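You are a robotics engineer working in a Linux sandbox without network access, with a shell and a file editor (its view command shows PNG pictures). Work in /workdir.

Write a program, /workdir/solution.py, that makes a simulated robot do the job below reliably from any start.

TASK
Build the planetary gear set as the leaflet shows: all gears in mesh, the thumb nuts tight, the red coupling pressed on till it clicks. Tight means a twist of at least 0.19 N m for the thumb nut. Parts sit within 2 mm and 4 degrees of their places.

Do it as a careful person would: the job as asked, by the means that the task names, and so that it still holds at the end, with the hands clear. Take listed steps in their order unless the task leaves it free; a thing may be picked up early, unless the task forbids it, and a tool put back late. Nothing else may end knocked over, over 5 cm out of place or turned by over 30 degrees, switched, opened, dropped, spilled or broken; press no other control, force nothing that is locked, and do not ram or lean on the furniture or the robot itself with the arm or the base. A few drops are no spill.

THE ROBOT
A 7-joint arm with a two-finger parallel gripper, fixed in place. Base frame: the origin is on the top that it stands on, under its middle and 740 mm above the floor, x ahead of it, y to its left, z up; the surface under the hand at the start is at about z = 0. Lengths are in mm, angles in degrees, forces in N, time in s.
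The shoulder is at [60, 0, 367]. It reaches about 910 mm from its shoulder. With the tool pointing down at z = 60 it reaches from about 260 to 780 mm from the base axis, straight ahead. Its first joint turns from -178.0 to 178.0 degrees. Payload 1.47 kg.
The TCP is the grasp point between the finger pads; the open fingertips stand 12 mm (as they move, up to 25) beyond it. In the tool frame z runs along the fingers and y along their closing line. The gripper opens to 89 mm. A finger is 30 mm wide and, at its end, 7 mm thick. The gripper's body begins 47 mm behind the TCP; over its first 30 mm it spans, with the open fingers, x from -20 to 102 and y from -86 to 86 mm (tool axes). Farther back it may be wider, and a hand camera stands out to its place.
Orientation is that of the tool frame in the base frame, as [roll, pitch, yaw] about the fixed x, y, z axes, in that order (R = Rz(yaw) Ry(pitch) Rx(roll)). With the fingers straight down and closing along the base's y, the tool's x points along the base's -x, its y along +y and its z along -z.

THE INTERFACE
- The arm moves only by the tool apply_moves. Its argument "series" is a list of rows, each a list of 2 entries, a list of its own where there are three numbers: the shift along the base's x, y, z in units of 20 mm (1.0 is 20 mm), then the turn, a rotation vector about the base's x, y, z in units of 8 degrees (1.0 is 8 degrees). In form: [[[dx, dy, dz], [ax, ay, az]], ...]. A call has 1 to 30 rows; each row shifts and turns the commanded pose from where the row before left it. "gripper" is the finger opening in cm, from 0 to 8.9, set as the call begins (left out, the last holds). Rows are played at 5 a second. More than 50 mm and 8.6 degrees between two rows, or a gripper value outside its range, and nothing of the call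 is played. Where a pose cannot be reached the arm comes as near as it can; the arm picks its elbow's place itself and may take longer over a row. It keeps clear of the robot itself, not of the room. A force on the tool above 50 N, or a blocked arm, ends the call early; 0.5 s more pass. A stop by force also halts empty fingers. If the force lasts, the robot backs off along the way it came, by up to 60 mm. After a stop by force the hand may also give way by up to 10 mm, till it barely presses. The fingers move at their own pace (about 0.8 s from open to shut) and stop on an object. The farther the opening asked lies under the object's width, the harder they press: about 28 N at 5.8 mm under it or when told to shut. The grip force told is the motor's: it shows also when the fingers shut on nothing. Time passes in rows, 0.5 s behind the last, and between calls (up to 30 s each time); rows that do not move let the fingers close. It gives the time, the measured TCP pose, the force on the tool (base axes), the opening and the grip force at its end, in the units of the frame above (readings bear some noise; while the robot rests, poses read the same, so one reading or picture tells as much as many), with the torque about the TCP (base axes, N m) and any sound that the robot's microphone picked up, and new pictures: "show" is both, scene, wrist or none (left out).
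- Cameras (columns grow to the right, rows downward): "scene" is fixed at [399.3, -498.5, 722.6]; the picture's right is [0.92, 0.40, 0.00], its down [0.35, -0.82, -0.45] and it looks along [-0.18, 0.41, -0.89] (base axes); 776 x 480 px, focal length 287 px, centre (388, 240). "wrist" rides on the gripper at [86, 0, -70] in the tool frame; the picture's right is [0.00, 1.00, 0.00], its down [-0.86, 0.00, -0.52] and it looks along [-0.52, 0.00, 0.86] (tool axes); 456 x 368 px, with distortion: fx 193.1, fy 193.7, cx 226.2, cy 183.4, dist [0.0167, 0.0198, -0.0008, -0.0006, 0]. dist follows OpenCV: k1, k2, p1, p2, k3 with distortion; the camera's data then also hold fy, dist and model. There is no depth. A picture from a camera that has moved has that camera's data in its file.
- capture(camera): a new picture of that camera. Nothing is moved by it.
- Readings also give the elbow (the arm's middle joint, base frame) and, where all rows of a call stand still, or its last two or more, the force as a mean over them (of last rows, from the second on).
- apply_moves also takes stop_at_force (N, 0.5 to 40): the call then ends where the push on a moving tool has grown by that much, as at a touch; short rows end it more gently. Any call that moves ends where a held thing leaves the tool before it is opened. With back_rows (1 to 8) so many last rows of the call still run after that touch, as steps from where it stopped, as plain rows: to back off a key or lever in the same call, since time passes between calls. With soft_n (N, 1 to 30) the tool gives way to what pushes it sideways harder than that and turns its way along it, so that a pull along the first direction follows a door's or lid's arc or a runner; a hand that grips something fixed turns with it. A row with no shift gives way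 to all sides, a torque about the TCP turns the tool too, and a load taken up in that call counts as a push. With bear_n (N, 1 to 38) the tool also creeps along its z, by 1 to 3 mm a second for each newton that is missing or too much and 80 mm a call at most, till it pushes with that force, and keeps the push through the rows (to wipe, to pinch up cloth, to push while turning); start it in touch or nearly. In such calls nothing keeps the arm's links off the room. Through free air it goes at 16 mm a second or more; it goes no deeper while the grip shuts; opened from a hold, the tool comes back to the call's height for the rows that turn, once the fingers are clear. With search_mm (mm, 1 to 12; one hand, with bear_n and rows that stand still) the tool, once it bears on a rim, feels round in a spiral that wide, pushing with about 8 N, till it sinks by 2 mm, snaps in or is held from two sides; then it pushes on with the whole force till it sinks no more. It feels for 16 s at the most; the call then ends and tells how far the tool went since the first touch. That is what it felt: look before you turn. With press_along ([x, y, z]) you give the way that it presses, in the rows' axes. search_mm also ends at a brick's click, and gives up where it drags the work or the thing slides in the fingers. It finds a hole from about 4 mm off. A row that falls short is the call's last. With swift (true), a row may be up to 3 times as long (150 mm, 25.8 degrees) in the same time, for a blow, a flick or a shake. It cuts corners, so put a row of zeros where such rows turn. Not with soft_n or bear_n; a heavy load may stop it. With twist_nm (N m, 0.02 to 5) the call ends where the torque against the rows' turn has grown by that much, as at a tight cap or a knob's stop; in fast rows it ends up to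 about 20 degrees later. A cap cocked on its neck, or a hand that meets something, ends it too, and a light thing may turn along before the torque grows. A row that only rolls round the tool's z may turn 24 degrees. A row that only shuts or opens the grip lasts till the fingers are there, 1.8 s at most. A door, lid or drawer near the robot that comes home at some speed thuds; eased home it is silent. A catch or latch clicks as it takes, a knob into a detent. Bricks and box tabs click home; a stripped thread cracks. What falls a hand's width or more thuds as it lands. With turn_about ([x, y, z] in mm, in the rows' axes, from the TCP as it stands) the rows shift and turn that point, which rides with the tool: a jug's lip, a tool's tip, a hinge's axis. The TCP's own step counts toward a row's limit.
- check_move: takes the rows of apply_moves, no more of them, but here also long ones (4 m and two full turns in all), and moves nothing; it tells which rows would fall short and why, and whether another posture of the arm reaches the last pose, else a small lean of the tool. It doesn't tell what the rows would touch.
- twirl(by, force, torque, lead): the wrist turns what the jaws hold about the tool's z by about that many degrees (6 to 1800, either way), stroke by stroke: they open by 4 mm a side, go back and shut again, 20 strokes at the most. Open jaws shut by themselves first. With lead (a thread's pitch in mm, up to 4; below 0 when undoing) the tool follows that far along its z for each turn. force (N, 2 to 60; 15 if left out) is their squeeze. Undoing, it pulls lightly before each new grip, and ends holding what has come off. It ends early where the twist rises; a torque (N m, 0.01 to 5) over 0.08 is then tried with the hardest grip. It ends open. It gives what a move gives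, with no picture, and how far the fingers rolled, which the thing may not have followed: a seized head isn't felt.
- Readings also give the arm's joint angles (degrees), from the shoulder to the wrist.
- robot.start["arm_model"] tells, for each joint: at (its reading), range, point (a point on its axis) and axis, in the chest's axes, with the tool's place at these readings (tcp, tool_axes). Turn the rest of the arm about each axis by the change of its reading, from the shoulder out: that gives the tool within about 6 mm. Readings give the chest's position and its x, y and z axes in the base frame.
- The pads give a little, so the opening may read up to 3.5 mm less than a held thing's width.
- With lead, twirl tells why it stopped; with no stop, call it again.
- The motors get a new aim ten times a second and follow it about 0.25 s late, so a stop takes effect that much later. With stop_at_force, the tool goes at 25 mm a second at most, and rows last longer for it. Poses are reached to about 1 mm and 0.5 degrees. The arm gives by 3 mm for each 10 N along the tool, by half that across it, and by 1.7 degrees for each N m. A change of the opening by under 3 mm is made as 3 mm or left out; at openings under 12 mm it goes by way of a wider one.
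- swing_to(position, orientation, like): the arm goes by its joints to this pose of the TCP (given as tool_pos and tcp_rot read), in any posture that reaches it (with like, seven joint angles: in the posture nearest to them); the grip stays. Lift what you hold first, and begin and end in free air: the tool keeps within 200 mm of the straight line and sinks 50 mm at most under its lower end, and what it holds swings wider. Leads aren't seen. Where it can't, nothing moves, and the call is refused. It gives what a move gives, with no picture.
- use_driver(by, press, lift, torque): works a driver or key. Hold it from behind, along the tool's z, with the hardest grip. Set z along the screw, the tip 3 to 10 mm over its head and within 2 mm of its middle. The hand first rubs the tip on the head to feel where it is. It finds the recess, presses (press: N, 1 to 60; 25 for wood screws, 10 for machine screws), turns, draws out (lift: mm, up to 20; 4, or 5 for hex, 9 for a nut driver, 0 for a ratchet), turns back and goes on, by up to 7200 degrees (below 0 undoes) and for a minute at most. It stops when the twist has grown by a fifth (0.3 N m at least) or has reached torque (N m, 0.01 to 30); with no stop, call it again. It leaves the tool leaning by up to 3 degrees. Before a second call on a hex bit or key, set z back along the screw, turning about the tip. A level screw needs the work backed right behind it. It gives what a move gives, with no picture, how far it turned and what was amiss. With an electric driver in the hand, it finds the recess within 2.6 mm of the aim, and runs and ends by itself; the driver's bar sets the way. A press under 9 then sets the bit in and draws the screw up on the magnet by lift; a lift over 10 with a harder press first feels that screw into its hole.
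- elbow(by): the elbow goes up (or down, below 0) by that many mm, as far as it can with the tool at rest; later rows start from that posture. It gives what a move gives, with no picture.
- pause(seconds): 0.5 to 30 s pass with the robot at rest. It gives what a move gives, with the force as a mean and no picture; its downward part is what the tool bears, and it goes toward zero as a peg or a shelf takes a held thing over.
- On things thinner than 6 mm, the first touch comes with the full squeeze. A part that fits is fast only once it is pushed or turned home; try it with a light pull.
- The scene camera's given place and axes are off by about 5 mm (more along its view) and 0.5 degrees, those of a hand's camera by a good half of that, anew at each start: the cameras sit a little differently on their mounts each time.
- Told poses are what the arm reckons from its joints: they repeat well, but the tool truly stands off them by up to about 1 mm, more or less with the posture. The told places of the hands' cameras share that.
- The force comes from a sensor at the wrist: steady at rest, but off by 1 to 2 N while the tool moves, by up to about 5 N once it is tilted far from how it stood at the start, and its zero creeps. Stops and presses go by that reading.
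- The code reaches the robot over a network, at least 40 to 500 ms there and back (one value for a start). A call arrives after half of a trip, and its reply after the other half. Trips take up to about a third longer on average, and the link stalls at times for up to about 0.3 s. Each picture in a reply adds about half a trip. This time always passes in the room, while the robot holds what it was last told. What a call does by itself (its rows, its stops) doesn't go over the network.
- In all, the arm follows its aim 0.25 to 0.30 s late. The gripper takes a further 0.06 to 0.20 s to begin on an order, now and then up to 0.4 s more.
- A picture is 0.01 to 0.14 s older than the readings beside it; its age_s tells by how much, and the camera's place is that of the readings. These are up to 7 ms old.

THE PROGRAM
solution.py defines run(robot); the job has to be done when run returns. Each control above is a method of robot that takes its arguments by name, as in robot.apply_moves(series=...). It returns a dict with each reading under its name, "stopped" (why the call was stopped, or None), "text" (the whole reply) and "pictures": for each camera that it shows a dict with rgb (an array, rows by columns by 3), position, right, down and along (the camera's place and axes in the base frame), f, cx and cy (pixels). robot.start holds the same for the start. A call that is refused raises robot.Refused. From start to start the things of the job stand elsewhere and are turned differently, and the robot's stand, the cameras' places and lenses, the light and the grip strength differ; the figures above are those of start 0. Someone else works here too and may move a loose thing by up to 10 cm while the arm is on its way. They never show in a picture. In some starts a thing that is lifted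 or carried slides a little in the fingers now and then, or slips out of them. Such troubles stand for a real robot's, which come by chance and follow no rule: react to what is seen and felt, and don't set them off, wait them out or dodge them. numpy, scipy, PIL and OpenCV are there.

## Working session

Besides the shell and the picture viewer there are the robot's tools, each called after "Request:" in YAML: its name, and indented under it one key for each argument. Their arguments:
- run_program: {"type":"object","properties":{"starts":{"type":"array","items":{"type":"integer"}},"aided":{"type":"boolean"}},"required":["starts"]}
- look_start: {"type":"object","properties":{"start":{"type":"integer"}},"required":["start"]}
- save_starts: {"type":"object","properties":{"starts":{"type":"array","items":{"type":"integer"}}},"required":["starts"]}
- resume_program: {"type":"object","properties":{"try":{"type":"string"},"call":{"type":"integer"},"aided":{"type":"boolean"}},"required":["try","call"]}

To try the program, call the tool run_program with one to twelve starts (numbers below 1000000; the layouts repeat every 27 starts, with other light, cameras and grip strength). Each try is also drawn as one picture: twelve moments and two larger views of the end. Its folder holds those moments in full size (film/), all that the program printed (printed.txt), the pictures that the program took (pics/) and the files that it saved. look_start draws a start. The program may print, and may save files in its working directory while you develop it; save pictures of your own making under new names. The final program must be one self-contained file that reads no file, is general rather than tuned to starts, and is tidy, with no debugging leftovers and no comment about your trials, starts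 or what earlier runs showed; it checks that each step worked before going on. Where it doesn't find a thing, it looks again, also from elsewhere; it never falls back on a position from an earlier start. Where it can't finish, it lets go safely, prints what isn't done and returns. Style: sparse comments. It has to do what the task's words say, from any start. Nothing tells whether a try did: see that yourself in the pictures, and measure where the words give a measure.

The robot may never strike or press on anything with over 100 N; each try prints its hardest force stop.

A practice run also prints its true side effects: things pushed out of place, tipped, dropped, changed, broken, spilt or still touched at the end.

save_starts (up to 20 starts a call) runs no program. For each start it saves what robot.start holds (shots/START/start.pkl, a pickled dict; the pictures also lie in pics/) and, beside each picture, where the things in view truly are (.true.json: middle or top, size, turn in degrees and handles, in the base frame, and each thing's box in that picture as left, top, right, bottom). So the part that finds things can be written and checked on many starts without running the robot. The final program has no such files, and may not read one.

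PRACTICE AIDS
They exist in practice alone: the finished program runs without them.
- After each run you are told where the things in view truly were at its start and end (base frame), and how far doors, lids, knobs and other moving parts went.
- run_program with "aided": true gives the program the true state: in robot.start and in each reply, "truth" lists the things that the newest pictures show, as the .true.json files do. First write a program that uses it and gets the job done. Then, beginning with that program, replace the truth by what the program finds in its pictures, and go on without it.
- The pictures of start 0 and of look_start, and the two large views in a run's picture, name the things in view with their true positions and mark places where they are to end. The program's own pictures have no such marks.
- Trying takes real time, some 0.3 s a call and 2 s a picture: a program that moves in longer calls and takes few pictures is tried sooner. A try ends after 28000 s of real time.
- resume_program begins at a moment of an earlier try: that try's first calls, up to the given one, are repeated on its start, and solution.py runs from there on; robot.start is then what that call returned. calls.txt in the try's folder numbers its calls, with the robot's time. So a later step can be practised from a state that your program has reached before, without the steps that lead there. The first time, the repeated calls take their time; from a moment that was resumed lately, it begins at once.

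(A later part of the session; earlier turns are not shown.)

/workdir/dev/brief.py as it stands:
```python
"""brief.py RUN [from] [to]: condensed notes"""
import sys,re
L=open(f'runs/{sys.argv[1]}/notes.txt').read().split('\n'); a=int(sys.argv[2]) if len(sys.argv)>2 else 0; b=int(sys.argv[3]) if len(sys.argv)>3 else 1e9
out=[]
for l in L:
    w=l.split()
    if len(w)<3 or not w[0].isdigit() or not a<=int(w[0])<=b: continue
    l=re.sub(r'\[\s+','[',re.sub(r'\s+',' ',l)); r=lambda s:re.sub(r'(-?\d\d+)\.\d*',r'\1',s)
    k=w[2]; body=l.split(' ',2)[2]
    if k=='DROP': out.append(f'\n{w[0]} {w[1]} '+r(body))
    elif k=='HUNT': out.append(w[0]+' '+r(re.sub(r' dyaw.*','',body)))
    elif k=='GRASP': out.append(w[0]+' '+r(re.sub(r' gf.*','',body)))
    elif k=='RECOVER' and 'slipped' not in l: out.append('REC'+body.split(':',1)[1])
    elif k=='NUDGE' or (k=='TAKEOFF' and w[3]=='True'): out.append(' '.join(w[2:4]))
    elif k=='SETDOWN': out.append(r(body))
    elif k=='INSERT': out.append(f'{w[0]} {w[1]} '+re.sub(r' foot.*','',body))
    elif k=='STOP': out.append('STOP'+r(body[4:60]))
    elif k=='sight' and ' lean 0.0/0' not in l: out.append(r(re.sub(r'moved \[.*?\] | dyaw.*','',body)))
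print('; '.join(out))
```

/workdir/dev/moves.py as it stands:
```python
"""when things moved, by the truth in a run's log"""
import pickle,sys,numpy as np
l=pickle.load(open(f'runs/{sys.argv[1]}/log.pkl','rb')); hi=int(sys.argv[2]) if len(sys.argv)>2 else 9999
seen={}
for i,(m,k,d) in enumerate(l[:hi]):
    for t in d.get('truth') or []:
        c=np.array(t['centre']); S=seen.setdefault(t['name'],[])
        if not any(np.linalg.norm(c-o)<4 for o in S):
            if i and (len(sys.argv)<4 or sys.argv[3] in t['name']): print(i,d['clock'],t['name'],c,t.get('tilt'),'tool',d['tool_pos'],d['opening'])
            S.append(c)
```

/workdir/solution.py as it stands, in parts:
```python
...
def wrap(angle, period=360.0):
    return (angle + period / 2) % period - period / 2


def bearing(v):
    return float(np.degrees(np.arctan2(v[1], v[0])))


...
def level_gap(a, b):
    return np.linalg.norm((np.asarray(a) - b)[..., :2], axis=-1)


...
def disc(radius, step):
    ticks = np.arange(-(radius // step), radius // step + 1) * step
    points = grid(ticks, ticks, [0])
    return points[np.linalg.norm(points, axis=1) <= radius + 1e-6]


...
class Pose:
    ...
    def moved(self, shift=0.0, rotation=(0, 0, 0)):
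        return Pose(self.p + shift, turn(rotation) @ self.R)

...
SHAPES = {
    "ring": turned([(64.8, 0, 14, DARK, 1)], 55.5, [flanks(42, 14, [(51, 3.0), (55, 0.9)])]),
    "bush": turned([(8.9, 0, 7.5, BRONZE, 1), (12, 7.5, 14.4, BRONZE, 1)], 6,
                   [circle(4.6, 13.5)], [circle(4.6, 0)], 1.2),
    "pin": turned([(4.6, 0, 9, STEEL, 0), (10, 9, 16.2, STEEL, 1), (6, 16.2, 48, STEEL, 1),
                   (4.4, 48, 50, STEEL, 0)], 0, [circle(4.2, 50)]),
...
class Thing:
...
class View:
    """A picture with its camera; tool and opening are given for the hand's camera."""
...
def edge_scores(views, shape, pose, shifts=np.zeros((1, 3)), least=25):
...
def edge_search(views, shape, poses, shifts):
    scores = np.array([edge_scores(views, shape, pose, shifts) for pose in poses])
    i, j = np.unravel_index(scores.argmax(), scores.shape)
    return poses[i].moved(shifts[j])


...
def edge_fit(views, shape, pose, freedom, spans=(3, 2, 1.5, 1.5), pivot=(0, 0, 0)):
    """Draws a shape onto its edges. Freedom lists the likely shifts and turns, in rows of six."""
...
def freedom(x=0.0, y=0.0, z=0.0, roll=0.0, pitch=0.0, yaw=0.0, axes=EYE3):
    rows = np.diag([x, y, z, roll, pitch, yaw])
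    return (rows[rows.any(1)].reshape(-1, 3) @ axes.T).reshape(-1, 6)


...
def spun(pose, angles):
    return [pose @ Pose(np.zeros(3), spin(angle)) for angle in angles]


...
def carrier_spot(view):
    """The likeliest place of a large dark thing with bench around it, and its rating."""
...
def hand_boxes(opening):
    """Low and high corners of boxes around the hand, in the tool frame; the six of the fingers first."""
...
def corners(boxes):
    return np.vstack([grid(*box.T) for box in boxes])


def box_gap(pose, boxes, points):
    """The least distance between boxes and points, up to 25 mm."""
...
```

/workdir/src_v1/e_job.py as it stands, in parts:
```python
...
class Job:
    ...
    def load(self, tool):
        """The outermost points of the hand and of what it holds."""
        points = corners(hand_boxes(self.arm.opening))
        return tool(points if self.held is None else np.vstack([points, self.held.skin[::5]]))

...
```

View /workdir/runs/020_start74/film.png

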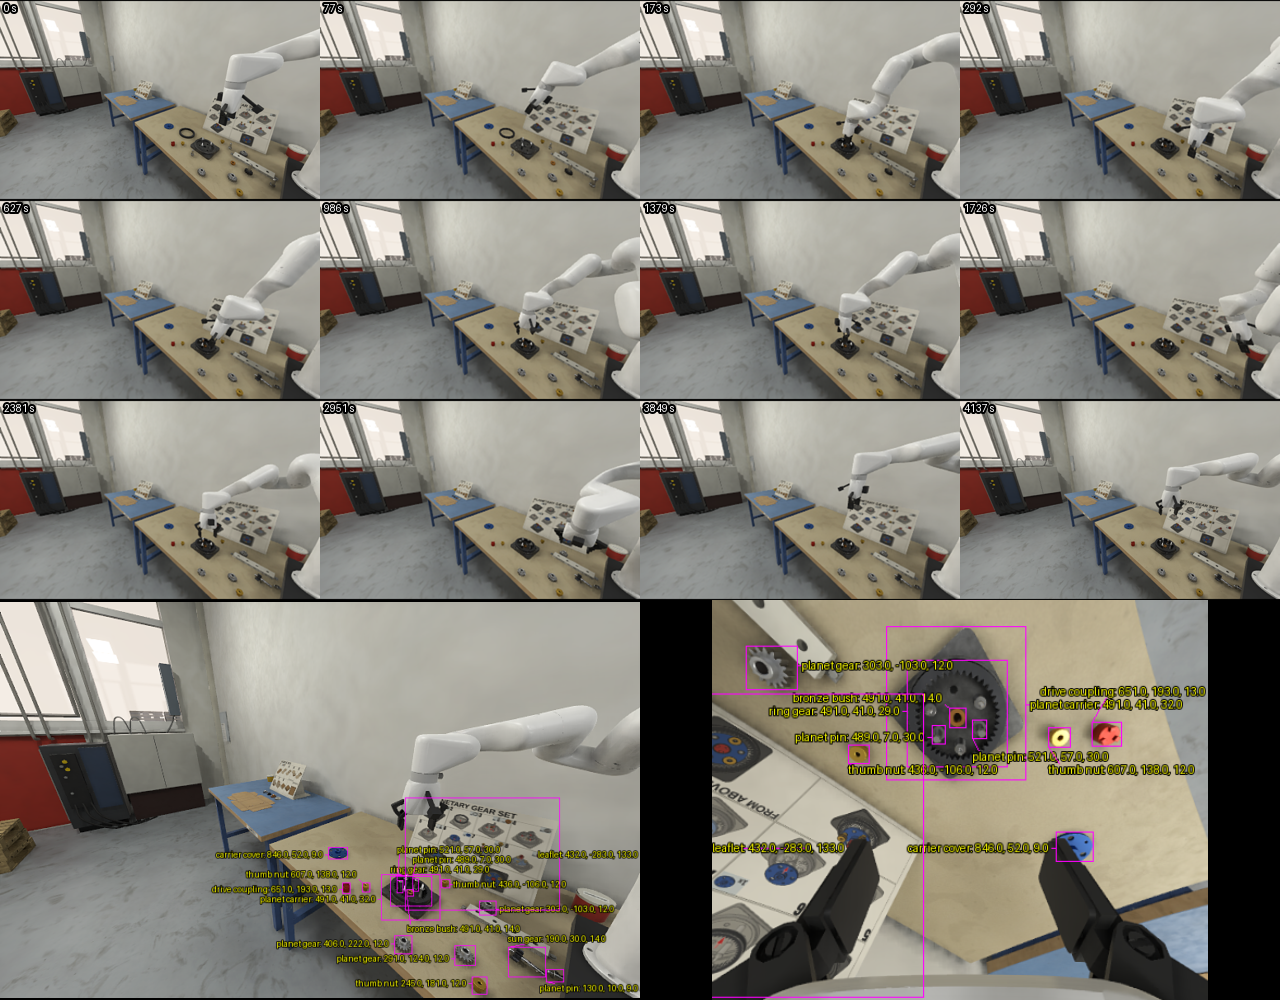

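```bash
cd /workdir && grep -m1 "survey" runs/020_start74/notes.txt; cat > dev/t17.py <<'E'
import pickle,sys
exec(open('solution.py').read().split('\nimport pickle, time')[0])
np.set_printoptions(precision=1,suppress=True,linewidth=150)
l=pickle.load(open('runs/020_start74/log.pkl','rb'))
P=lambda d:Pose(np.array(d['tool_pos']),Rotation.from_euler('xyz',d['tcp_rot'],degrees=True).as_matrix())
p=P(l[111][2]); sun=Thing('sun',Pose(np.array([248,31,0.])))
for sh,ro in l[113][1]['series']:
    p=p.moved(np.array(sh)*20,np.array(ro)*8); print(p.p,180-p.lean,box_gap(p,hand_boxes(26),sun.skin),box_gap(p,hand_boxes(70),sun.skin),p(corners(hand_boxes(26)))[:,2].min())
print(l[111][2]['joint angles'],l[113][2]['joint angles'],l[113][2]['text'])
S=pickle.load(open('runs/020_start74/states.pkl','rb'))
for s in S[:6]: print(s['call'],s['kind'],[(t[0],t[1].round(),round(t[3],2)) for t in s['loose'] if t[0] in('sun','pin')])
E
python3 dev/t17.py
```

```text
26 t46 survey 14 planet 1.64 [291. 123.   0.] 0; nut 1.63 [606. 138.   0.] 0; cover 1.57 [846.  52.  -0.] 0; nut 1.57 [ 436. -106.    0.] 0; nut 1.53 [244. 181.   0.] 0; coupling 1.53 [650. 192.   0.] 0; planet 1.53 [405. 221.   0.] 0; ring 1.52 [672.   6.   0.] 0; planet 1.49 [ 304. -104.    0.] 0; bush 1.45 [320.  28.   0.] 0; sun 1.34 [248.  30.   0.] 0; pin 1.20 [504. 164.   0.] 0; pin 1.15 [378. -86.   0.] 0; pin 0.92 [157.  17.   0.] 0
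[497.   48.9 110.7] 5.00099736075839 25.0 25.0 84.5972841971416
[458.7  43.5 108.8] 0.08750256723905636 25.0 25.0 83.94318120275923
[420.5  38.4 107. ] 5.0005644567606 25.0 25.0 80.86366776212162
[382.2  33.5 105.1] 10.000196955740506 25.0 25.0 77.98260972276918
[343.8  28.7 103.2] 15.00008464885127 25.0 25.0 75.30769372624631
[305.5  24.2 101.3] 20.000036144851123 25.0 25.0 72.84503667425945
[267.1  19.8  99.5] 25.000013161065823 9.755841938261765 25.0 70.59914003956682
[228.7  15.7  97.6] 30.000002935972958 9.624166025573917 17.04784158417354 68.57285560683599
[190.3  11.7  95.7] 35.0 25.0 25.0 66.76736376870343
[190.3  11.7  91.7] 35.0 25.0 25.0 62.76736376870342
[19.4, 17.1, -11.7, 139.6, 10.2, 19.0, -7.3] [16.5, 2.2, -17.5, 166.5, 7.8, 46.3, 1.3] clock: 234.1
tool_pos: [189.4, 11.6, 91.6]
tcp_rot: [-179.9, 35.0, -9.6]
wrist_force: [2.3, -0.4, -0.5]
moment: [0.05, 0.31, 0.0]
opening: 25.6
grip_force: 0.1
joint angles: [16.5, 2.2, -17.5, 166.5, 7.8, 46.3, 1.3]
elbow: [122.7, 2.0, 658.0]
joints allow a turn about the tool's z of: [170.0, -170.0]
chest position: [-0.1, -0.1, 366.9]
chest axes: [[1.0, 0.0, 0.0], [0.0, 1.0, 0.0], [0.0, 0.0, 1.0]]
10 ring []
49 bush [('sun', array([248.,  30.,   0.]), 1.34), ('pin', array([504., 164.,   0.]), 1.2), ('pin', array([378., -86.,   0.]), 1.15), ('pin', array([157.,  17.,   0.]), 0.92)]
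68 pin [('sun', array([249.,  30.,   0.]), 1.34), ('pin', array([504., 164.,   0.]), 1.2), ('pin', array([378., -86.,   0.]), 1.15), ('pin', array([157.,  17.,   0.]), 0.92)]
88 pin [('sun', array([249.,  30.,   0.]), 1.34), ('pin', array([378., -86.,   0.]), 1.15), ('pin', array([157.,  17.,   0.]), 0.92)]
111 pin [('sun', array([249.,  30.,   0.]), 1.34), ('pin', array([157.,  17.,   0.]), 0.92)]
132 pin [('pin', array([154.,  16.,  13.]), 1.45), ('sun', array([249.,  30.,   0.]), 1.34)]
```

```bash
cd /workdir && python3 dev/brief.py 020_start78 | cut -c1-2600; python3 dev/moves.py 020_start78 9999 ring | head -12;  python3 dev/moves.py 020_start78 9999 coupl
```

```text
38 GRASP ring [509 -474 0. ] tilt 0.0 cost -6.43 op 16; STOP [412 -310 83] [-0.3 0.1 0. ] stopped in row 6: th; 76 GRASP bush [440 -566 0. ] tilt 0.0 cost 16 op 23; 88 t192 INSERT bush 0 True; 99 GRASP pin [446 -196 0. ] tilt 0.0 cost -5.94 op 12; 107 t219 INSERT pin 0 True; 118 GRASP pin [292 -423 0. ] tilt 0.0 cost -7.14 op 11; 128 t249 INSERT pin 1 True; 139 GRASP pin [62 -228 0. ] tilt 10 cost 4.96 op 12; 148 t284 INSERT pin 2 True; 160 GRASP planet [520 -272 0. ] tilt 0.0 cost 4.26 op 22; 170 t318 INSERT planet 0 True; 182 GRASP planet [210 -215 0. ] tilt 0.0 cost 8.84 op 22; 192 t355 INSERT planet 1 True; 204 GRASP planet [275 34 0. ] tilt 15 cost 26 op 21; 213 t397 INSERT planet 2 True; 224 GRASP sun [311 -39 0. ] tilt 0.0 cost -1.75 op 12; 234 t430 INSERT sun 0 True; 246 GRASP cover [628 -606 0. ] tilt 45 cost 50 op 29; SETDOWN 0.0 [543 -436 0. ]; 270 GRASP cover [544 -436 0. ] tilt 0.0 cost 8.02 op 29; 277 t495 INSERT cover 0 True; 289 GRASP nut [234 -348 0. ] tilt 0.0 cost -2.53 op 24; 301 t533 INSERT nut 0 True; STOP [372 -394 94] [1. -0.3 0.2] stopped in row 12: th; 395 GRASP nut [361 -219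 0. ] tilt 0.0 cost -2.53 op 24; 407 t728 INSERT nut 1 True; STOP [416 -350 95] [-0.2 0.6 0. ] stopped in row 5: th; STOP [417 -349 95] [1.2 -0.3 0.1] stopped in row 3: th; 510 GRASP nut [291 -127 0. ] tilt 0.0 cost -0.87 op 24; 517 t917 INSERT nut 2 True; STOP [358 -331 94] [0.3 1.5 -0.2] stopped in row 4: th; 614 GRASP coupling [651 -433 0. ] tilt 10 cost 3.49 op 28; STOP [437 -380 128] [0. 0.5 -0.1] stopped in row 8: th
39 90.7 ring gear [ 506. -472.   47.] 1 tool [547.7, -433.5, 66.8] 16.4
40 94.8 ring gear [ 387. -361.   83.] 1 tool [414.6, -311.4, 102.6] 16.4
44 99.4 ring gear [ 385. -359.   29.] 0 tool [412.9, -310.5, 83.2] 0.0
615 1084.4 drive coupling [ 650. -433.   58.] 0 tool [648.5, -431.7, 77.8] 28.0
616 1087.0 drive coupling [ 628. -431.   14.] 90 tool [437.6, -380.1, 128.9] 0.0
617 1088.0 drive coupling [ 690. -534.   14.] 90 tool [437.7, -380.4, 128.8] 6.0
618 1089.5 drive coupling [ 737. -612.   14.] 90 tool [437.9, -379.4, 169.5] 6.0
619 1093.2 drive coupling [ 742. -620.   14.] 90 tool [193.2, -149.3, 149.4] 88.8
```

```bash
cd /workdir && for s in 76 68 64 56 61 63; do echo "== $s"; python3 dev/brief.py 020_start$s | sed 's/[0-9]* t[0-9]* INSERT [a-z]* [0-9] True; //g; s/ tilt 0.0 cost -[0-9.]* op [0-9]*//g' | cut -c1-2300; done
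```

```text
== 76
35 GRASP ring [739 13 0. ]; 57 GRASP bush [810 -158 0. ] tilt 20 cost 34 op 23; SETDOWN 0.0 [706 -60 0. ]; 82 GRASP bush [709 -60 0. ] tilt 0.0 cost 16 op 23; 104 GRASP pin [545 -155 0. ]; 125 GRASP pin [313 7.81 0. ]; sight pin 1.26 edge 0.56 err[-0.3 0.3 -0.5] lean 97/97; 146 GRASP pin [245 -247 11 ] tilt 10 cost 148 op 12; SETDOWN 97 [510 -236 11 ]; sight pin 1.39 edge 0.52 err[-0.3 0.5 -0.5] lean 97/97; 168 GRASP pin [510 -232 11 ] tilt 32 cost 57 op 11; SETDOWN 0.0 [639 -249 0. ]; 192 GRASP pin [639 -249 0. ]; 214 GRASP planet [471 -165 0. ] tilt 0.0 cost 4.26 op 22; 235 GRASP planet [282 -281 0. ] tilt 0.0 cost 6.06 op 22; 257 GRASP planet [369 -95 0. ] tilt 0.0 cost 4.26 op 22; 276 GRASP sun [272 76 -0. ] tilt 10 cost 1.26 op 12; 296 GRASP cover [721 -163 0. ] tilt 0.0 cost 8.62 op 29; 313 GRASP nut [440 -244 0. ]; STOP [563 -51 95] [-0.3 -0.3 1.2] stopped in row 5: th; 422 GRASP nut [365 12 0. ]; STOP [567 11 94] [-0.4 0.5 1.3] stopped in row 4: the ; sight nut 0.08 edge 0.08 err[-59 -70 -0.3] lean 0.0/90; REC the nut is not where it was seen; sight nut 1.44 edge 0.53 err[-1.3 -0.5 0.5] lean 90/90; 555 GRASP nut [314 -41 12 ] tilt 45 cost 60 op 23; SETDOWN 0.0 [434 -115 0. ]; 587 GRASP nut [431 -114 0. ]; STOP [511 -18 94] [1.3 -0.3 0.8] stopped in row 3: the ; 696 GRASP coupling [600 -166 0. ]; STOP [546 -18 103] [11 -6.5 4.3] ; STOP [547 -18 124] [-2.4 1.7 12] ; STOP [547 -18 124] [-2.5 1.6 14] ; STOP [547 -17 124] [-3. 1.7 15] ; STOP [547 -17 123] [-3.8 1.8 17] ; STOP [547 -17 123] [-3.5 1.8 19] ; STOP [547 -17 119] [-0.5 1. 14] ; STOP [543 -18 150] [0.6 0.3 -0.1] stopped in row 3: th
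== 68
REC the ring is not where it was seen; 61 GRASP ring [625 -59 0. ]; 83 GRASP bush [345 -34 0. ] tilt 0.0 cost 16 op 23; 106 GRASP pin [504 -182 0. ]; 127 GRASP pin [304 -251 0. ]; 146 GRASP pin [192 -257 0. ]; 168 GRASP planet [427 -151 0. ] tilt 0.0 cost 4.26 op 21; 192 GRASP planet [361 -184 -0. ] tilt 0.0 cost 4.86 op 22; 213 GRASP planet [164 -102 0. ] tilt 25 cost 50 op 41; SETDOWN 0.0 [388 -171 0. ]; 235 GRASP planet [388 -170 0. ] tilt 0.0 cost 3.06 op 21; 256 GRASP sun [295 -145 0. ]; 281 GRASP cover [614 -188 0. ] tilt 0.0 cost 8.62 op 30; sight nut 1.42 edge 0.64 err[-0.5 1.7 -0.3] lean 0.0/4; 300 GRASP nut [224 -170 0. ] tilt 0.0 cost 26 op 23; REC the arm did not get through: out of reach; SETDOWN 0.0 [589 -5.02 0. ]; 349 GRASP nut [590 -5.48 0. ]; STOP [481 -54 94] [-0.6 0.2 -0.1] stopped in row 3: th; 454 GRASP nut [265 -49 0. ] tilt 15 cost 8.27 op 23; STOP [475 7.9 94] [-0.3 -1.1 -0.1] stopped in row 12: th; STOP [475 7.3 94] [-0.5 -1. 0.2] stopped in row 2: the to; 561 GRASP nut [209 61 0. ] tilt 20 cost 18 op 23; STOP [424 -28 95] [-0.5 -0.5 -0.1] stopped in row 5: t; 665 GRASP coupling [826 -74 0. ] tilt 20 cost 11 op 27; STOP [461 -23 124] [-2.2 1.4 12] ; STOP [461 -22 124] [-3.2 1.2 15 ] ; STOP [461 -22 123] [-3.7 0.4 17] ; STOP [459 -22 130] [-0.3 -0.5 0. ] stopped in row 4: t
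== 64
REC the ring is not where it was seen; 61 GRASP ring [199 118 0. ] tilt 0.0 cost 4.13 op 15; 85 GRASP bush [160 32 0. ] tilt 35 cost 42 op 24; SETDOWN 0.0 [354 99 0. ]; 108 GRASP bush [352 98 0. ] tilt 0.0 cost 16 op 24; 131 GRASP pin [458 182 0. ]; 152 GRASP pin [310 398 0. ]; 173 GRASP pin [719 408 0. ] tilt 20 cost 13 op 11; 197 GRASP planet [247 383 0. ] tilt 0.0 cost 4.26 op 21; 219 GRASP planet [582 304 0. ] tilt 0.0 cost 3.06 op 21; 241 GRASP planet [573 567 0. ] tilt 20 cost 26 op 21; sight sun 1.19 edge 0.41 err[-2. 0.7 1. ] lean 104/103; sight sun 1.13 edge 0.42 err[-1.2 -0.8 1. ] lean 104/103; 267 GRASP sun [485 474 22 ] tilt 54 cost 102 op 11; SETDOWN 104 [344 104 22 ]; sight sun 1.15 edge 0.4 err[-1. 0.5 -0. ] lean 104/104; 303 GRASP sun [346 108 22 ] tilt 54 cost 60 op 11; SETDOWN 104 [447 190 22 ]; sight sun 1.24 edge 0.43 err[-1.1 0. -0. ] lean 104/104; 328 GRASP sun [446 187 22 ] tilt 54 cost 53 op 11; SETDOWN 104 [383 83 22 ]; sight sun 1.05 edge 0.37 err[-1.9 0. 1. ] lean 104/103; 355 GRASP sun [384 85 22] tilt 59 cost 53 op 11; SETDOWN 104 [277 326 22 ]; sight sun 1.25 edge 0.44 err[-0.8 -1. -0. ] lean 104/104; 386 GRASP sun [277 322 22 ] tilt 54 cost 50 op 11; SETDOWN 104 [397 108 22 ]; sight sun 1.15 edge 0.43 err[0. 1. 1.] lean 104/103; 420 GRASP sun [398 109 22 ] tilt 54 cost 59 op 11; REC the spot for the sun is not bare; SETDOWN 104 [282 417 22 ]; sight sun 1.2 edge 0.44 err[-0.6 0.3 -0. ] lean 104/104; 482 GRASP sun [284 413 22 ] tilt 59 cost 39 op 11; SETDOWN 104 [282 416 22 ]; sight sun 1.18 edge 0.41 err[-1. 1. 1.] lean 104/103; 538 GRASP sun [285 413 22 ] tilt 59 cost 39 op 11; REC the arm did not get through: out of reach; SETDOWN 104 [494 186 22 ]; REC the arm did not get through: out of reach; sight sun 1.33 edge 0.49 err[-0.3 0.8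 -0. ] lean 104/104; 630 GRASP sun [491 186 22 ] tilt 49 cost 90 op 11; SETDOWN 0.0 [387 171 0. ]; sight sun 0.03 edge 0.06 err[-48 -25 20] lean 0.0/104; REC the sun is not where it was seen; sight sun 1.22 edge 0.45 err[-2.5 0.4 -0. ] lean 104/104; 684 GRASP sun [404 182 22 ] tilt 1.0 cost 109 op 11; SETDOWN 104 [333 181 22 ]; sight sun 0.94 edge 0.41 err[-3.9 0.8 1. ] lean 104/103; 706 GRASP sun [329 181 22 ] tilt 59 cost 66 op 11; SETDOWN 104 [296 286 22 ]; sight sun 1.26 edge 0.41 err[-0.2 -0. -0.
== 56
35 GRASP ring [707 34 0. ]; 56 GRASP bush [697 -91 0. ] tilt 0.0 cost 16 op 23; 79 GRASP pin [401 -220 0. ]; 100 GRASP pin [399 -90 0. ]; 122 GRASP pin [557 -180 0. ]; REC the planet is not where it was seen; 170 GRASP planet [338 -224 0. ] tilt 0.0 cost 4.86 op 21; 191 GRASP planet [338 21 0. ] tilt 0.0 cost 3.66 op 22; 218 HUNT planet 3 0.49 [174 -8.84 12] err[-0.1 1.2 0.4] lean 1.5/0; 223 GRASP planet [174 -9.02 0.08] tilt 36 cost 46 op 22; SETDOWN 0.0 [405 61 0. ]; 250 GRASP planet [404 60 -0. ] tilt 0.0 cost 3.06 op 21; 271 GRASP sun [183 -151 5. ] tilt 20 cost 1.52 op 12; 293 GRASP cover [709 -257 0. ] tilt 0.0 cost 12 op 30; 311 GRASP nut [432 -174 0. ]; STOP [490 -50 95] [-0.1 0. 0.3] stopped in row 12: the; 412 GRASP nut [559 101 0. ]; STOP [550 -64 95] [-0.2 0.9 1.1] stopped in row 4: the; 519 GRASP nut [395 -39 0. ]; STOP [533 -5.1 95] [-0.2 0.1 0.5] stopped in row 12: the; STOP [533 -5. 95] [0.4 -0.1 0.3] stopped in row 6: the t; STOP [533 -5.1 96 ] [0.6 -0.2 0.6] stopped in row 2: the ; 643 GRASP coupling [856 14 0. ] tilt 30 cost 23 op 27; SETDOWN 0.0 [670 10 0. ]; 665 GRASP coupling [670 11 0. ]; STOP [526 -41 124] [-2. -1.3 11] ; STOP [526 -41 124] [-2.2 -1.5 13] ; STOP [526 -41 124] [-2.5 -1.4 15] ; STOP [527 -41 124 ] [-3. -1.4 17 ] ; STOP [526 -41 123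] [-3.2 -1.2 18] ; STOP [527 -41 123] [-4. -1. 21] ; STOP [526 -41 119] [-2.1 -0.7 15] ; STOP [522 -40 138] [-0.1 -0.5 -0.1] stopped in row 4: 
== 61
34 GRASP ring [837 -4.72 0. ] tilt 20 cost 1020 op 16; 46 GRASP ring [813 8.95 -0. ] tilt 0.0 cost 2.96 op 15; 67 GRASP bush [679 -173 0. ] tilt 0.0 cost 16 op 23; 88 GRASP pin [523 -191 0. ]; STOP [523 -191 109] [0. 0.2 0. ] stopped in row 1: the; 119 GRASP pin [411 -183 0. ]; 140 GRASP pin [239 127 0. ] tilt 10 cost 7.66 op 12; sight pin 1.06 edge 0.44 err[0.7 1.7 -0.5] lean 97/97; 162 GRASP pin [511 -168 11 ] tilt 2.0 cost 126 op 19; SETDOWN 97 [573 -211 11 ]; sight pin 1.34 edge 0.5 err[-0.6 1.2 -0.5] lean 97/97; 185 GRASP pin [572 -212 11 ] tilt 57 cost 43 op 11; SETDOWN 0.0 [475 -170 0. ]; 207 GRASP pin [476 -170 0. ]; 229 GRASP planet [346 -207 0. ] tilt 0.0 cost 4.86 op 22; 251 GRASP planet [701 -92 0. ] tilt 0.0 cost 3.06 op 21; 272 GRASP planet [180 -72 0. ] tilt 25 cost 39 op 41; SETDOWN 0.0 [412 -167 0. ]; 294 GRASP planet [412 -167 0. ] tilt 0.0 cost 3.06 op 22; 313 GRASP sun [376 -68 0. ]; STOP [470 -47 146] [0.5 0.7 0.6] stopped in row 4: the; sight sun 1.07 edge 0.37 err[-0.2 0.6 -0. ] lean 104/104; 347 GRASP sun [365 -22 22 ] tilt 59 cost 131 op 12; SETDOWN 0.0 [439 91 0. ]; 371 GRASP sun [438 91 0. ]; 391 GRASP cover [704 -334 0. ] tilt 10 cost 22 op 29; SETDOWN 0.0 [579 -183 0. ]; 414 GRASP cover [579 -183 0. ] tilt 0.0 cost 8.02 op 29; 433 GRASP nut [362 18 0. ]; STOP [486 -64 94] [-0.4 0.2 0.5] stopped in row 3: the; 538 GRASP nut [213 -226 0. ] tilt 0.0 cost 1.17 op 24; STOP [541 -36 95 ] [-0.2 0.3 1.1] stopped in row 3: the; 655 GRASP nut [301 87 0. ]; STOP [490 -2.6 95] [0.3 -1.1 1.3] stopped in row 8: the ; 760 GRASP coupling [647 23 0. ]; STOP [507 -35 124] [-2. -0.9 13] ; STOP [508 -35 124 ] [-2.6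 -1. 15] ; STOP [507 -35 123] [-2.9 -1.4 17] ; STOP [507 -35 123] [-3.2 -1.5 18] ; STOP [507 -36 123] [-2.9 -1.8 20] ; STOP [507 -35 119] [-0.4 -1.9 15] ; STOP [503 -34 125] [0.5 -0.2 1.4] stopped in row 4: th
== 63
35 GRASP ring [533 -526 0. ]; 58 GRASP bush [438 -352 0. ] tilt 0.0 cost 17 op 23; 77 GRASP pin [386 -309 0. ]; 99 GRASP pin [201 -548 0. ]; 120 GRASP pin [63 -194 0. ] tilt 20 cost 7.03 op 11; 142 GRASP planet [161 -381 0. ] tilt 0.0 cost 3.06 op 21; 164 GRASP planet [223 -188 -0. ] tilt 0.0 cost 8.86 op 21; REC the planet is not where it was seen; 214 GRASP planet [188 -224 0. ] tilt 0.0 cost 5.78 op 21; 235 GRASP sun [211 -331 0. ]; 257 GRASP cover [403 -679 0. ] tilt 20 cost 31 op 29; 274 GRASP nut [53 -412 0. ]; STOP [328 -451 95] [0.5 -0.7 0.4] stopped in row 5: th; 380 GRASP nut [154 -505 0. ]; STOP [288 -403 95] [1.5 1.4 -0.4] stopped in row 4: the; STOP [288 -403 95] [0.2 0.7 -0.3] stopped in row 2: th; 495 GRASP nut [340 -242 0. ] tilt 0.0 cost 0.22 op 24; STOP [267 -462 95] [-0.8 1.8 -0.1] stopped in row 12: ; STOP [267 -462 95] [-0.5 2.1 0.1] stopped in row 2: th; 613 GRASP coupling [360 -553 0. ]; STOP [295 -439 124] [-2.1 5.8 13] ; STOP [295 -439 124] [-1.5 4.2 12] ; STOP [295 -439 124 ] [-1.7 5.4 15] ; STOP [295 -438 123] [-2.3 5.5 16] ; STOP [295 -439 123] [-1.6 5.2 18] ; STOP [295 -438 119] [-0.9 3.2 13] ; STOP [293 -436 152] [-1. 1.9 -0.4] stopped in row 4: t
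```

```bash
cd /workdir && cat > dev/t18.py <<'E'
import pickle,sys,glob,json
exec(open('solution.py').read().split('\nimport pickle, time')[0])
np.set_printoptions(precision=0,suppress=True,linewidth=150)
car={}
for n in sorted(int(p.split('/')[1]) for p in glob.glob('shots/*/start.pkl')):
    for f in glob.glob(f'shots/{n}/pics/*.true.json'):
        T=json.load(open(f)); T=T if isinstance(T,list) else T.get('things',T)
        for t in T:
            if t['name']=='planet carrier': car[n%27]=np.array(t['centre'])
for n in sorted(int(p.split('/')[1]) for p in glob.glob('shots/*/start.pkl')):
    d=pickle.load(open(f'shots/{n}/start.pkl','rb')); c=car[n%27]
    pose=Pose(np.array(d['tool_pos']),Rotation.from_euler('xyz',d['tcp_rot'],degrees=True).as_matrix())
    out=[]
    for name,p in d['pictures'].items():
        v=View(p) if name=='scene' else View(p,None,pose,d['opening'])
        s,spot=carrier_spot(v); out.append(f"{name} {s:.2f} {'ok ' if level_gap(spot,c)<30 else 'BAD'}")
    print(n,n%27,'hand',pose.p,'daz %.0f'%wrap(bearing(c-(60,0,0))-bearing(pose.p-(60,0,0))),'gap %.0f'%level_gap(c,pose.p),'r %.0f'%level_gap(c,(60,0,0)),*out)
E
python3 dev/t18.py
```

```text
0 0 hand [438.   4. 335.] daz -43 gap 313 r 458 scene 0.98 ok  wrist 0.25 ok 
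1 1 hand [ 499. -191.  262.] daz 26 gap 216 r 480 scene 0.44 BAD wrist 0.91 ok 
2 2 hand [460. -47. 335.] daz 2 gap 70 r 472 scene 0.95 ok  wrist 0.75 ok 
3 3 hand [459. -62. 327.] daz 3 gap 45 r 445 scene 0.91 ok  wrist 0.82 ok 
4 4 hand [ 416. -258.  303.] daz 43 gap 316 r 417 scene 0.93 ok  wrist 0.63 ok 
5 5 hand [460.  52. 272.] daz 7 gap 54 r 429 scene 0.51 BAD wrist 0.96 ok 
6 6 hand [470. 253. 271.] daz -40 gap 314 r 393 scene 0.39 BAD wrist 0.88 ok 
7 7 hand [515.  20. 323.] daz -7 gap 56 r 447 scene 0.95 ok  wrist 0.96 ok 
8 8 hand [396. 112. 257.] daz -14 gap 124 r 432 scene 0.96 ok  wrist 0.96 ok 
9 9 hand [ 239. -399.  246.] daz 4 gap 69 r 499 scene 0.87 ok  wrist 0.43 ok 
10 10 hand [223. 373. 241.] daz -24 gap 200 r 486 scene 0.53 BAD wrist 0.73 ok 
11 11 hand [308. 251. 315.] daz -33 gap 212 r 382 scene 0.94 ok  wrist 0.42 ok 
12 12 hand [462.  18. 267.] daz 18 gap 173 r 501 scene 0.78 ok  wrist 0.73 ok 
13 13 hand [434. 312. 297.] daz -27 gap 222 r 426 scene 0.93 ok  wrist 0.74 ok 
14 14 hand [471.  44. 312.] daz -10 gap 70 r 401 scene 0.92 ok  wrist 0.92 ok 
15 15 hand [458. -63. 288.] daz -8 gap 83 r 463 scene 0.62 BAD wrist 0.91 ok 
16 16 hand [456. 277. 268.] daz -22 gap 186 r 465 scene 0.90 ok  wrist 0.91 ok 
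17 17 hand [293. 209. 247.] daz -43 gap 328 r 481 scene 0.83 ok  wrist 0.48 BAD
18 18 hand [ 284. -251.  335.] daz 34 gap 259 r 457 scene 0.97 ok  wrist 0.95 ok 
19 19 hand [390. -23. 351.] daz 11 gap 120 r 425 scene 0.92 ok  wrist 0.66 ok 
20 20 hand [399. 109. 350.] daz -12 gap 114 r 433 scene 0.93 ok  wrist 0.96 ok 
21 21 hand [454. -90. 318.] daz 17 gap 133 r 441 scene 0.91 ok  wrist 0.44 ok 
22 22 hand [461. -46. 270.] daz 4 gap 91 r 488 scene 0.46 BAD wrist 0.75 ok 
23 23 hand [454. 281. 319.] daz -36 gap 291 r 437 scene 0.90 ok  wrist 0.88 ok 
24 24 hand [ 196. -437.  298.] daz 25 gap 204 r 485 scene 0.75 ok  wrist 0.50 ok 
25 25 hand [307. 352. 335.] daz -39 gap 299 r 461 scene 0.94 ok  wrist 0.92 ok 
26 26 hand [442. 294. 298.] daz -27 gap 223 r 446 scene 0.96 ok  wrist 0.82 ok 
27 0 hand [ 193. -419.  241.] daz 30 gap 235 r 458 scene 0.93 ok  wrist 0.92 ok 
28 1 hand [405. 276. 266.] daz -36 gap 289 r 480 scene 0.94 ok  wrist 0.73 ok 
81 0 hand [  97. -410.  347.] daz 43 gap 320 r 458 scene 0.96 ok  wrist 0.96 ok 
82 1 hand [214. 288. 319.] daz -59 gap 421 r 480 scene 0.94 ok  wrist 0.34 BAD
83 2 hand [ 445. -129.  330.] daz 14 gap 122 r 472 scene 0.94 ok  wrist 0.29 BAD
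84 3 hand [444. 130. 326.] daz -25 gap 188 r 445 scene 0.90 ok  wrist 0.89 ok 
85 4 hand [ 511. -155.  265.] daz 26 gap 211 r 417 scene 0.90 ok  wrist 0.81 ok 
86 5 hand [463. -13. 345.] daz 16 gap 118 r 429 scene 0.97 ok  wrist 0.97 ok 
87 6 hand [460.  51. 323.] daz -16 gap 112 r 393 scene 0.93 ok  wrist 0.94 ok 
88 7 hand [ 425. -225.  284.] daz 27 gap 206 r 447 scene 0.95 ok  wrist 0.35 ok 
89 8 hand [252. 288. 291.] daz -52 gap 349 r 432 scene 0.96 ok  wrist 0.88 ok 
90 9 hand [ 190. -333.  285.] daz 7 gap 150 r 499 scene 0.93 ok  wrist 0.58 ok 
91 10 hand [195. 462. 265.] daz -31 gap 260 r 486 scene 0.39 BAD wrist 0.88 ok 
92 11 hand [339. 210. 261.] daz -25 gap 161 r 382 scene 0.95 ok  wrist 0.22 ok 
93 12 hand [463. -12. 292.] daz 23 gap 201 r 501 scene 0.95 ok  wrist 0.82 ok 
94 13 hand [ 451. -104.  289.] daz 28 gap 199 r 426 scene 0.92 ok  wrist 0.93 ok 
95 14 hand [ 306. -432.  318.] daz 57 gap 435 r 401 scene 0.61 BAD wrist 0.56 ok 
96 15 hand [ 439. -147.  327.] daz 5 gap 67 r 463 scene 0.44 BAD wrist 0.77 ok 
97 16 hand [324. 270. 308.] daz -33 gap 254 r 465 scene 0.87 ok  wrist 0.89 ok 
98 17 hand [481. 205. 294.] daz -27 gap 218 r 481 scene 0.91 ok  wrist 0.93 ok 
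99 18 hand [ 447. -121.  341.] daz 3 gap 57 r 457 scene 0.96 ok  wrist 0.88 ok 
100 19 hand [ 317. -390.  346.] daz 64 gap 474 r 425 scene 0.94 ok  wrist 0.73 ok 
```

```bash
cd /workdir && cat > dev/t19.py <<'E'
import pickle,sys,glob,json,time
exec(open('solution.py').read().split('\nimport pickle, time')[0])
np.set_printoptions(precision=0,suppress=True,linewidth=150)
car={}
for n in sorted(int(p.split('/')[1]) for p in glob.glob('shots/*/start.pkl')):
    for f in glob.glob(f'shots/{n}/pics/*.true.json'):
        T=json.load(open(f)); T=T if isinstance(T,list) else T.get('things',T)
        for t in T:
            if t['name']=='planet carrier': car[n%27]=np.array(t['centre'])
S=[(n,pickle.load(open(f'shots/{n}/start.pkl','rb'))) for n in sorted(int(p.split('/')[1]) for p in glob.glob('shots/*/start.pkl'))]
for f in sorted(glob.glob('runs/0[12][890]_start*/log.pkl')):
    d=pickle.load(open(f,'rb'))[0][2]
    for p in d['pictures'].values(): p['rgb']=cv2.imdecode(p['rgb'],1)
    S.append((int(f.split('start')[1].split('/')[0]),d))
def ver(v,spot):
    shape=SHAPES['carrier']
    pose=edge_search([v],shape,spun(Pose(spot),range(0,360,10)),disc(24,4))
    pose=edge_fit([v],shape,pose,freedom(3,3,3,yaw=3))
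    return edge_scores([v],shape,pose,least=300)[0]
R={}
for n,d in S:
    c=car[n%27]
    pose=Pose(np.array(d['tool_pos']),Rotation.from_euler('xyz',d['tcp_rot'],degrees=True).as_matrix())
    for name,p in d['pictures'].items():
        v=View(p) if name=='scene' else View(p,None,pose,d['opening'])
        s,spot=carrier_spot(v); ok=level_gap(spot,c)<30
        R.setdefault((name,bool(ok)),[]).append((round(s,2),round(float(ver(v,spot)),2),n))
for k,v in R.items(): print(k,len(v),sorted(v)[:22] if k[1] else sorted(v), 'min edge',sorted(x[1] for x in v)[:8])
E
time python3 dev/t19.py
```

```text
('scene', True) 67 [(0.57, 0.64, 78), (0.75, 0.62, 24), (0.78, 0.63, 12), (0.8, 0.49, 38), (0.83, 0.54, 17), (0.85, 0.62, 36), (0.86, 0.69, 63), (0.87, 0.56, 55), (0.87, 0.57, 9), (0.87, 0.59, 97), (0.89, 0.62, 68), (0.9, 0.55, 30), (0.9, 0.58, 84), (0.9, 0.6, 23), (0.9, 0.6, 23), (0.9, 0.61, 16), (0.9, 0.61, 16), (0.9, 0.63, 85), (0.91, 0.53, 40), (0.91, 0.57, 21), (0.91, 0.58, 98), (0.91, 0.65, 3)] min edge [0.46, 0.49, 0.49, 0.52, 0.52, 0.53, 0.53, 0.53]
('wrist', True) 82 [(0.22, 0.7, 92), (0.25, 0.72, 0), (0.25, 0.72, 0), (0.3, 0.63, 39), (0.33, 0.48, 30), (0.35, 0.65, 78), (0.35, 0.72, 88), (0.38, 0.69, 76), (0.4, 0.64, 70), (0.42, 0.7, 11), (0.43, 0.7, 9), (0.44, 0.63, 21), (0.5, 0.63, 24), (0.53, 0.58, 53), (0.56, 0.19, 63), (0.56, 0.67, 48), (0.56, 0.67, 95), (0.58, 0.66, 90), (0.59, 0.64, 64), (0.59, 0.65, 36), (0.63, 0.68, 4), (0.66, 0.63, 19)] min edge [0.19, 0.32, 0.42, 0.45, 0.46, 0.48, 0.5, 0.53]
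('scene', False) 19 [(0.34, 0.23, 79), (0.39, 0.21, 6), (0.39, 0.3, 91), (0.43, 0.29, 74), (0.44, 0.19, 1), (0.44, 0.19, 1), (0.44, 0.27, 96), (0.46, 0.23, 22), (0.46, 0.23, 22), (0.47, 0.22, 42), (0.51, 0.16, 5), (0.53, 0.26, 10), (0.53, 0.26, 10), (0.54, 0.12, 44), (0.61, 0.13, 95), (0.62, 0.11, 15), (0.63, 0.13, 56), (0.63, 0.14, 70), (0.67, 0.19, 67)] min edge [0.11, 0.12, 0.13, 0.13, 0.14, 0.16, 0.19, 0.19]
('wrist', False) 4 [(0.29, 0.26, 83), (0.34, 0.16, 82), (0.36, 0.29, 46), (0.48, 0.2, 17)] min edge [0.16, 0.2, 0.26, 0.29]
real	0m44.706s
user	0m42.516s
sys	0m1.795s
```

```bash
cd /workdir && awk '$1>=245 && $1<=760' runs/020_start64/notes.txt | grep -E "GRASP|hold|SETDOWN|RECOVER|feel|call" | cut -c1-170 | head -90
```

```text
246 t427  feel left 0.13 side [-0.17  0.66] F [ 0.6 -0.1 -1.7] False
247 t428 hold planet 0.55 [-13.29  -0.18  41.76] err[-0.4  0.2  0.8] lean 0.3/0 dyaw 0.3
251 t435  feel left 5.78 side [-0.45  0.6 ] F [ 0.2 -0.1  0.1] True
258 t449  feel left 0.18 side [0.13 0.14] F [ 0.1  0.3 -0.1] False
262 t458  feel left -0.44 side [0.61 0.02] F [ 0.3  0.5 -0.2] False
266 t464  feel left 0.52 side [ 0.35 -0.56] F [ 0.4  0.5 -0.1] False
267 t466 GRASP sun [485.59 474.24  22.3 ] tilt 54.0 cost 102.09 op 11.9 gf 27.7 off [ 0.45 -0.66 -0.01] q [  -5.   98.   69.   57.  -27.   69. -102.]
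271 t472   call elbow {'by': 150} [369.  284.3 329.9] | None | ['out of reach, approached as far as the arm can: row 1']
273 t473   call elbow {'by': 150} [369.  284.4 330.2] | None | ['out of reach, approached as far as the arm can: row 1']
277 t478  feel left 0.39 side [0.3 0.5] F [ 0.1  0.3 -1.2] False
277 t478 hold sun 0.56 [39.46 -0.89 52.97] err[0.7 0.9 1.6] lean 58.6/50 dyaw -13.2
285 t492  feel left -0.43 side [0.07 0.13] F [-0.1  0.6 -1.1] False
289 t498  feel left -0.11 side [-0.2  0.7] F [ 0.1  0.6 -1.1] False
289 t498 hold sun 0.56 [34.41  0.23 57.01] err[-0.3  0.1 -4.2] lean 104.3/95 dyaw 7.0
291 t501  feel left 5.75 side [ 0.06 -0.22] F [ 0.4  0.6 -1.1] True
293 t504 SETDOWN 104.0 [344.27 104.82  22.3 ]
295 t511   call swing_to {} [369.2 284.8 329.8] | None | []
298 t519  feel left -0.23 side [0.1  0.01] F [-0.1  0.7  0.2] False
302 t526  feel left 0.84 side [0.2  0.74] F [-0.3  1.  -0.1] False
303 t527 GRASP sun [346.5  108.68  22.3 ] tilt 54.0 cost 60.87 op 11.9 gf 27.8 off [0.1  0.64 0.49] q [ 38.  45.  16. 122. -51.  72. 175.]
308 t534  feel left 0.4 side [-0.3  0. ] F [-0.1  0.6 -1.3] False
308 t534 hold sun 0.64 [36.74  0.63 54.05] err[-0.3  1.4 -0.5] lean 111.9/103 dyaw 14.8
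313 t547  feel left 0.39 side [0.28 0.11] F [ 0.1  0.2 -2. ] False
314 t548 hold sun 0.57 [37.43 -0.37 54.55] err[-1.   0.2  0.4] lean 104.2/95 dyaw 8.7
316 t551  feel left 9.7 side [-0.29  0.26] F [ 0.1  0.2 -1.6] True
318 t554 SETDOWN 104.0 [447.46 190.16  22.3 ]
320 t560   call swing_to {} [369.2 284.1 329.7] | None | []
323 t566  feel left -0.02 side [0.21 0.38] F [0.1 0.1 0.1] False
327 t572  feel left -0.23 side [0.57 0.16] F [-0.2  0.3 -0.4] False
328 t573 GRASP sun [446.16 187.88  22.3 ] tilt 54.0 cost 53.54 op 11.9 gf 28.0 off [0.47 0.26 0.29] q [ 120.  -77. -145.  157.  -28.  -45.  -80.]
331 t580   call swing_to {} [368.6 284.7 330. ] | None | []
335 t585  feel left -0.61 side [0.  0.6] F [ 0.3  0.1 -1.3] False
335 t585 hold sun 0.53 [36.62 -0.51 55.67] err[-0.2 -0.   0.3] lean 55.0/50 dyaw 1.1
340 t595  feel left 0.11 side [-0.5   0.51] F [ 0.   0.6 -1. ] False
341 t596 hold sun 0.53 [35.16  0.11 55.51] err[-0.5  0.7 -0.8] lean 103.0/99 dyaw -8.3
343 t599  feel left 7.93 side [-0.37 -0.28] F [ 0.3  0.  -0.6] True
345 t602 SETDOWN 104.0 [383.88  83.99  22.3 ]
347 t607   call swing_to {} [368.8 284.7 330.4] | None | []
350 t614  feel left 0.17 side [0.15 0.07] F [-0.1  0.6  0. ] False
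354 t620  feel left 0.62 side [-0.26  0.37] F [ 0.4  0.4 -0.2] False
355 t621 GRASP sun [384.3  85.8  22.3] tilt 59.0 cost 53.18 op 11.9 gf 28.5 off [-0.06  0.67  0.37] q [ 45.  42.   8. 130. -64.  67. 175.]
360 t628  feel left 0.2 side [0.2 0.4] F [ 0.2  0.4 -1.4] False
360 t628 hold sun 0.59 [29.55 -0.07 50.83] err[-1.   1.1 -1.1] lean 112.7/104 dyaw 13.6
370 t649  feel left 0.71 side [-0.16  0.13] F [ 0.3  0.1 -1.1] False
371 t650 hold sun 0.48 [31.11 -0.21 51.84] err[-0.  -0.3 -0.7] lean 104.4/95 dyaw 9.5
373 t653  feel left 9.27 side [0.34 0.01] F [ 0.2 -0.2  0. ] True
375 t656 SETDOWN 104.0 [277.83 326.12  22.3 ]
377 t660   call swing_to {} [369.  284.4 329.4] | None | []
381 t669  feel left 0.38 side [-0.82  0.38] F [ 0.3  0.2 -0.2] False
385 t674  feel left -0.11 side [0.01 0.29] F [ 0.   0.  -0.1] False
386 t676 GRASP sun [277.36 322.08  22.3 ] tilt 54.0 cost 50.75 op 11.9 gf 27.7 off [0.01 0.19 0.29] q [  93. -101. -149.  149. -137.   21.  -12.]
389 t683   call swing_to {} [368.8 284.5 329.8] | None | []
393 t688  feel left 0.19 side [-0.7  0.2] F [ 0.4  0.2 -1.2] False
393 t688 hold sun 0.57 [38.91 -0.54 50.25] err[1.8 2.1 3.7] lean 57.5/49 dyaw 0.4
400 t700  feel left 0.72 side [-0.33  0.56] F [ 0.1  0.2 -1.2] False
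404 t705  feel left 0.38 side [0.1 0.8] F [ 0.   0.2 -1.3] False
404 t705 hold sun 0.5 [34.48 -1.78 55.44] err[ 0.3  1.8 -0. ] lean 100.2/96 dyaw 3.7
408 t710  feel left 8.43 side [ 0.11 -0.1 ] F [ 0.2  0.5 -1.5] True
410 t713 SETDOWN 104.0 [397.76 108.03  22.3 ]
412 t718   call swing_to {} [368.5 284.3 329.5] | None | []
415 t725  feel left 0.25 side [0.01 0.4 ] F [ 0.   0.4 -0.1] False
419 t731  feel left 0.79 side [-0.43  0.89] F [ 0.1  0.5 -0.2] False
420 t732 GRASP sun [398.63 109.9   22.3 ] tilt 54.0 cost 59.88 op 11.9 gf 27.6 off [-0.33  0.89  0.09] q [ 33.  42.  21. 133. -75.  70. 176.]
423 t738   call swing_to {} [369.  284.1 330. ] | None | []
427 t743  feel left 0.0 side [-0.2  0.1] F [-0.1  0.2 -1.3] False
427 t743 hold sun 0.56 [41.   -0.41 50.85] err[1.3 1.5 4.3] lean 58.1/49 dyaw -0.5
434 t754  feel left 0.08 side [0.38 0.35] F [ 0.   0.1 -1.2] False
435 t754 hold sun 0.53 [41.21 -0.63 50.87] err[-1.5 -0.8  5.1] lean 104.2/95 dyaw 1.9
437 t757  feel left 15.02 side [0.9 0. ] F [ 0.3 -0.2 -1.4] True
437 t757 RECOVER <run_path>.Trouble: the spot for the sun is not bare
440 t763   call swing_to {} [369.2 284.6 330. ] | None | []
441 t764 hold sun 0.57 [41.33 -0.65 50.63] err[1.5 2.3 4.3] lean 58.9/50 dyaw -0.5
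451 t774  feel left 0.05 side [ 0.02 -1.16] F [ 0.1  0.  -1.4] False
452 t775 hold sun 0.49 [39.57 -0.73 54.52] err[-1.6  0.4  0.9] lean 104.4/95 dyaw -0.3
454 t778  feel left 10.49 side [0.39 0.61] F [ 0.6  0.1 -0.3] True
456 t781 SETDOWN 104.0 [282.3  417.09  22.3 ]
458 t785   call swing_to {} [368.7 284.  329.7] | None | []
477 t823  feel left 0.1 side [ 0.56 -0.15] F [ 0.3 -0.2 -0.4] False
481 t830  feel left -0.09 side [-0.28  0.3 ] F [ 0.3  0.1 -0.4] False
482 t831 GRASP sun [284.74 413.45  22.3 ] tilt 59.0 cost 39.52 op 11.9 gf 27.6 off [-0.98  0.9   0.37] q [ 143.  -99. -133.  152.   -7.  -43. -110.]
486 t837   call elbow {'by': 150} [369.8 284.7 329.3] | None | ['out of reach, approached as far as the arm can: row 1']
488 t838   call elbow {'by': 150} [369.7 284.7 329.2] | None | ['out of reach, approached as far as the arm can: row 1']
492 t843  feel left 0.1 side [0.  0.3] F [ 0.4  0.  -1.5] False
492 t843 hold sun 0.51 [29.95 -1.22 49.19] err[-0.5  1.3  0.5] lean 53.7/44 dyaw -11.4
521 t858  feel left -0.05 side [ 0.44 -0.29] F [ 0.4 -0.2 -1.7] False
522 t859 hold sun 0.47 [30.13 -1.11 49.14] err[-1.1 -0.2  1. ] lean 104.2/95 dyaw 9.8
526 t864  feel left 10.53 side [0.25 0.44] F [0.2 0.4 0.2] True
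528 t867 SETDOWN 104.0 [282.14 416.99  22.3 ]
530 t875   call swing_to {} [369.1 284.3 330.7] | None | []
533 t881  feel left 0.37 side [0.75 0.44] F [ 0.4 -0.2 -0.4] False
```

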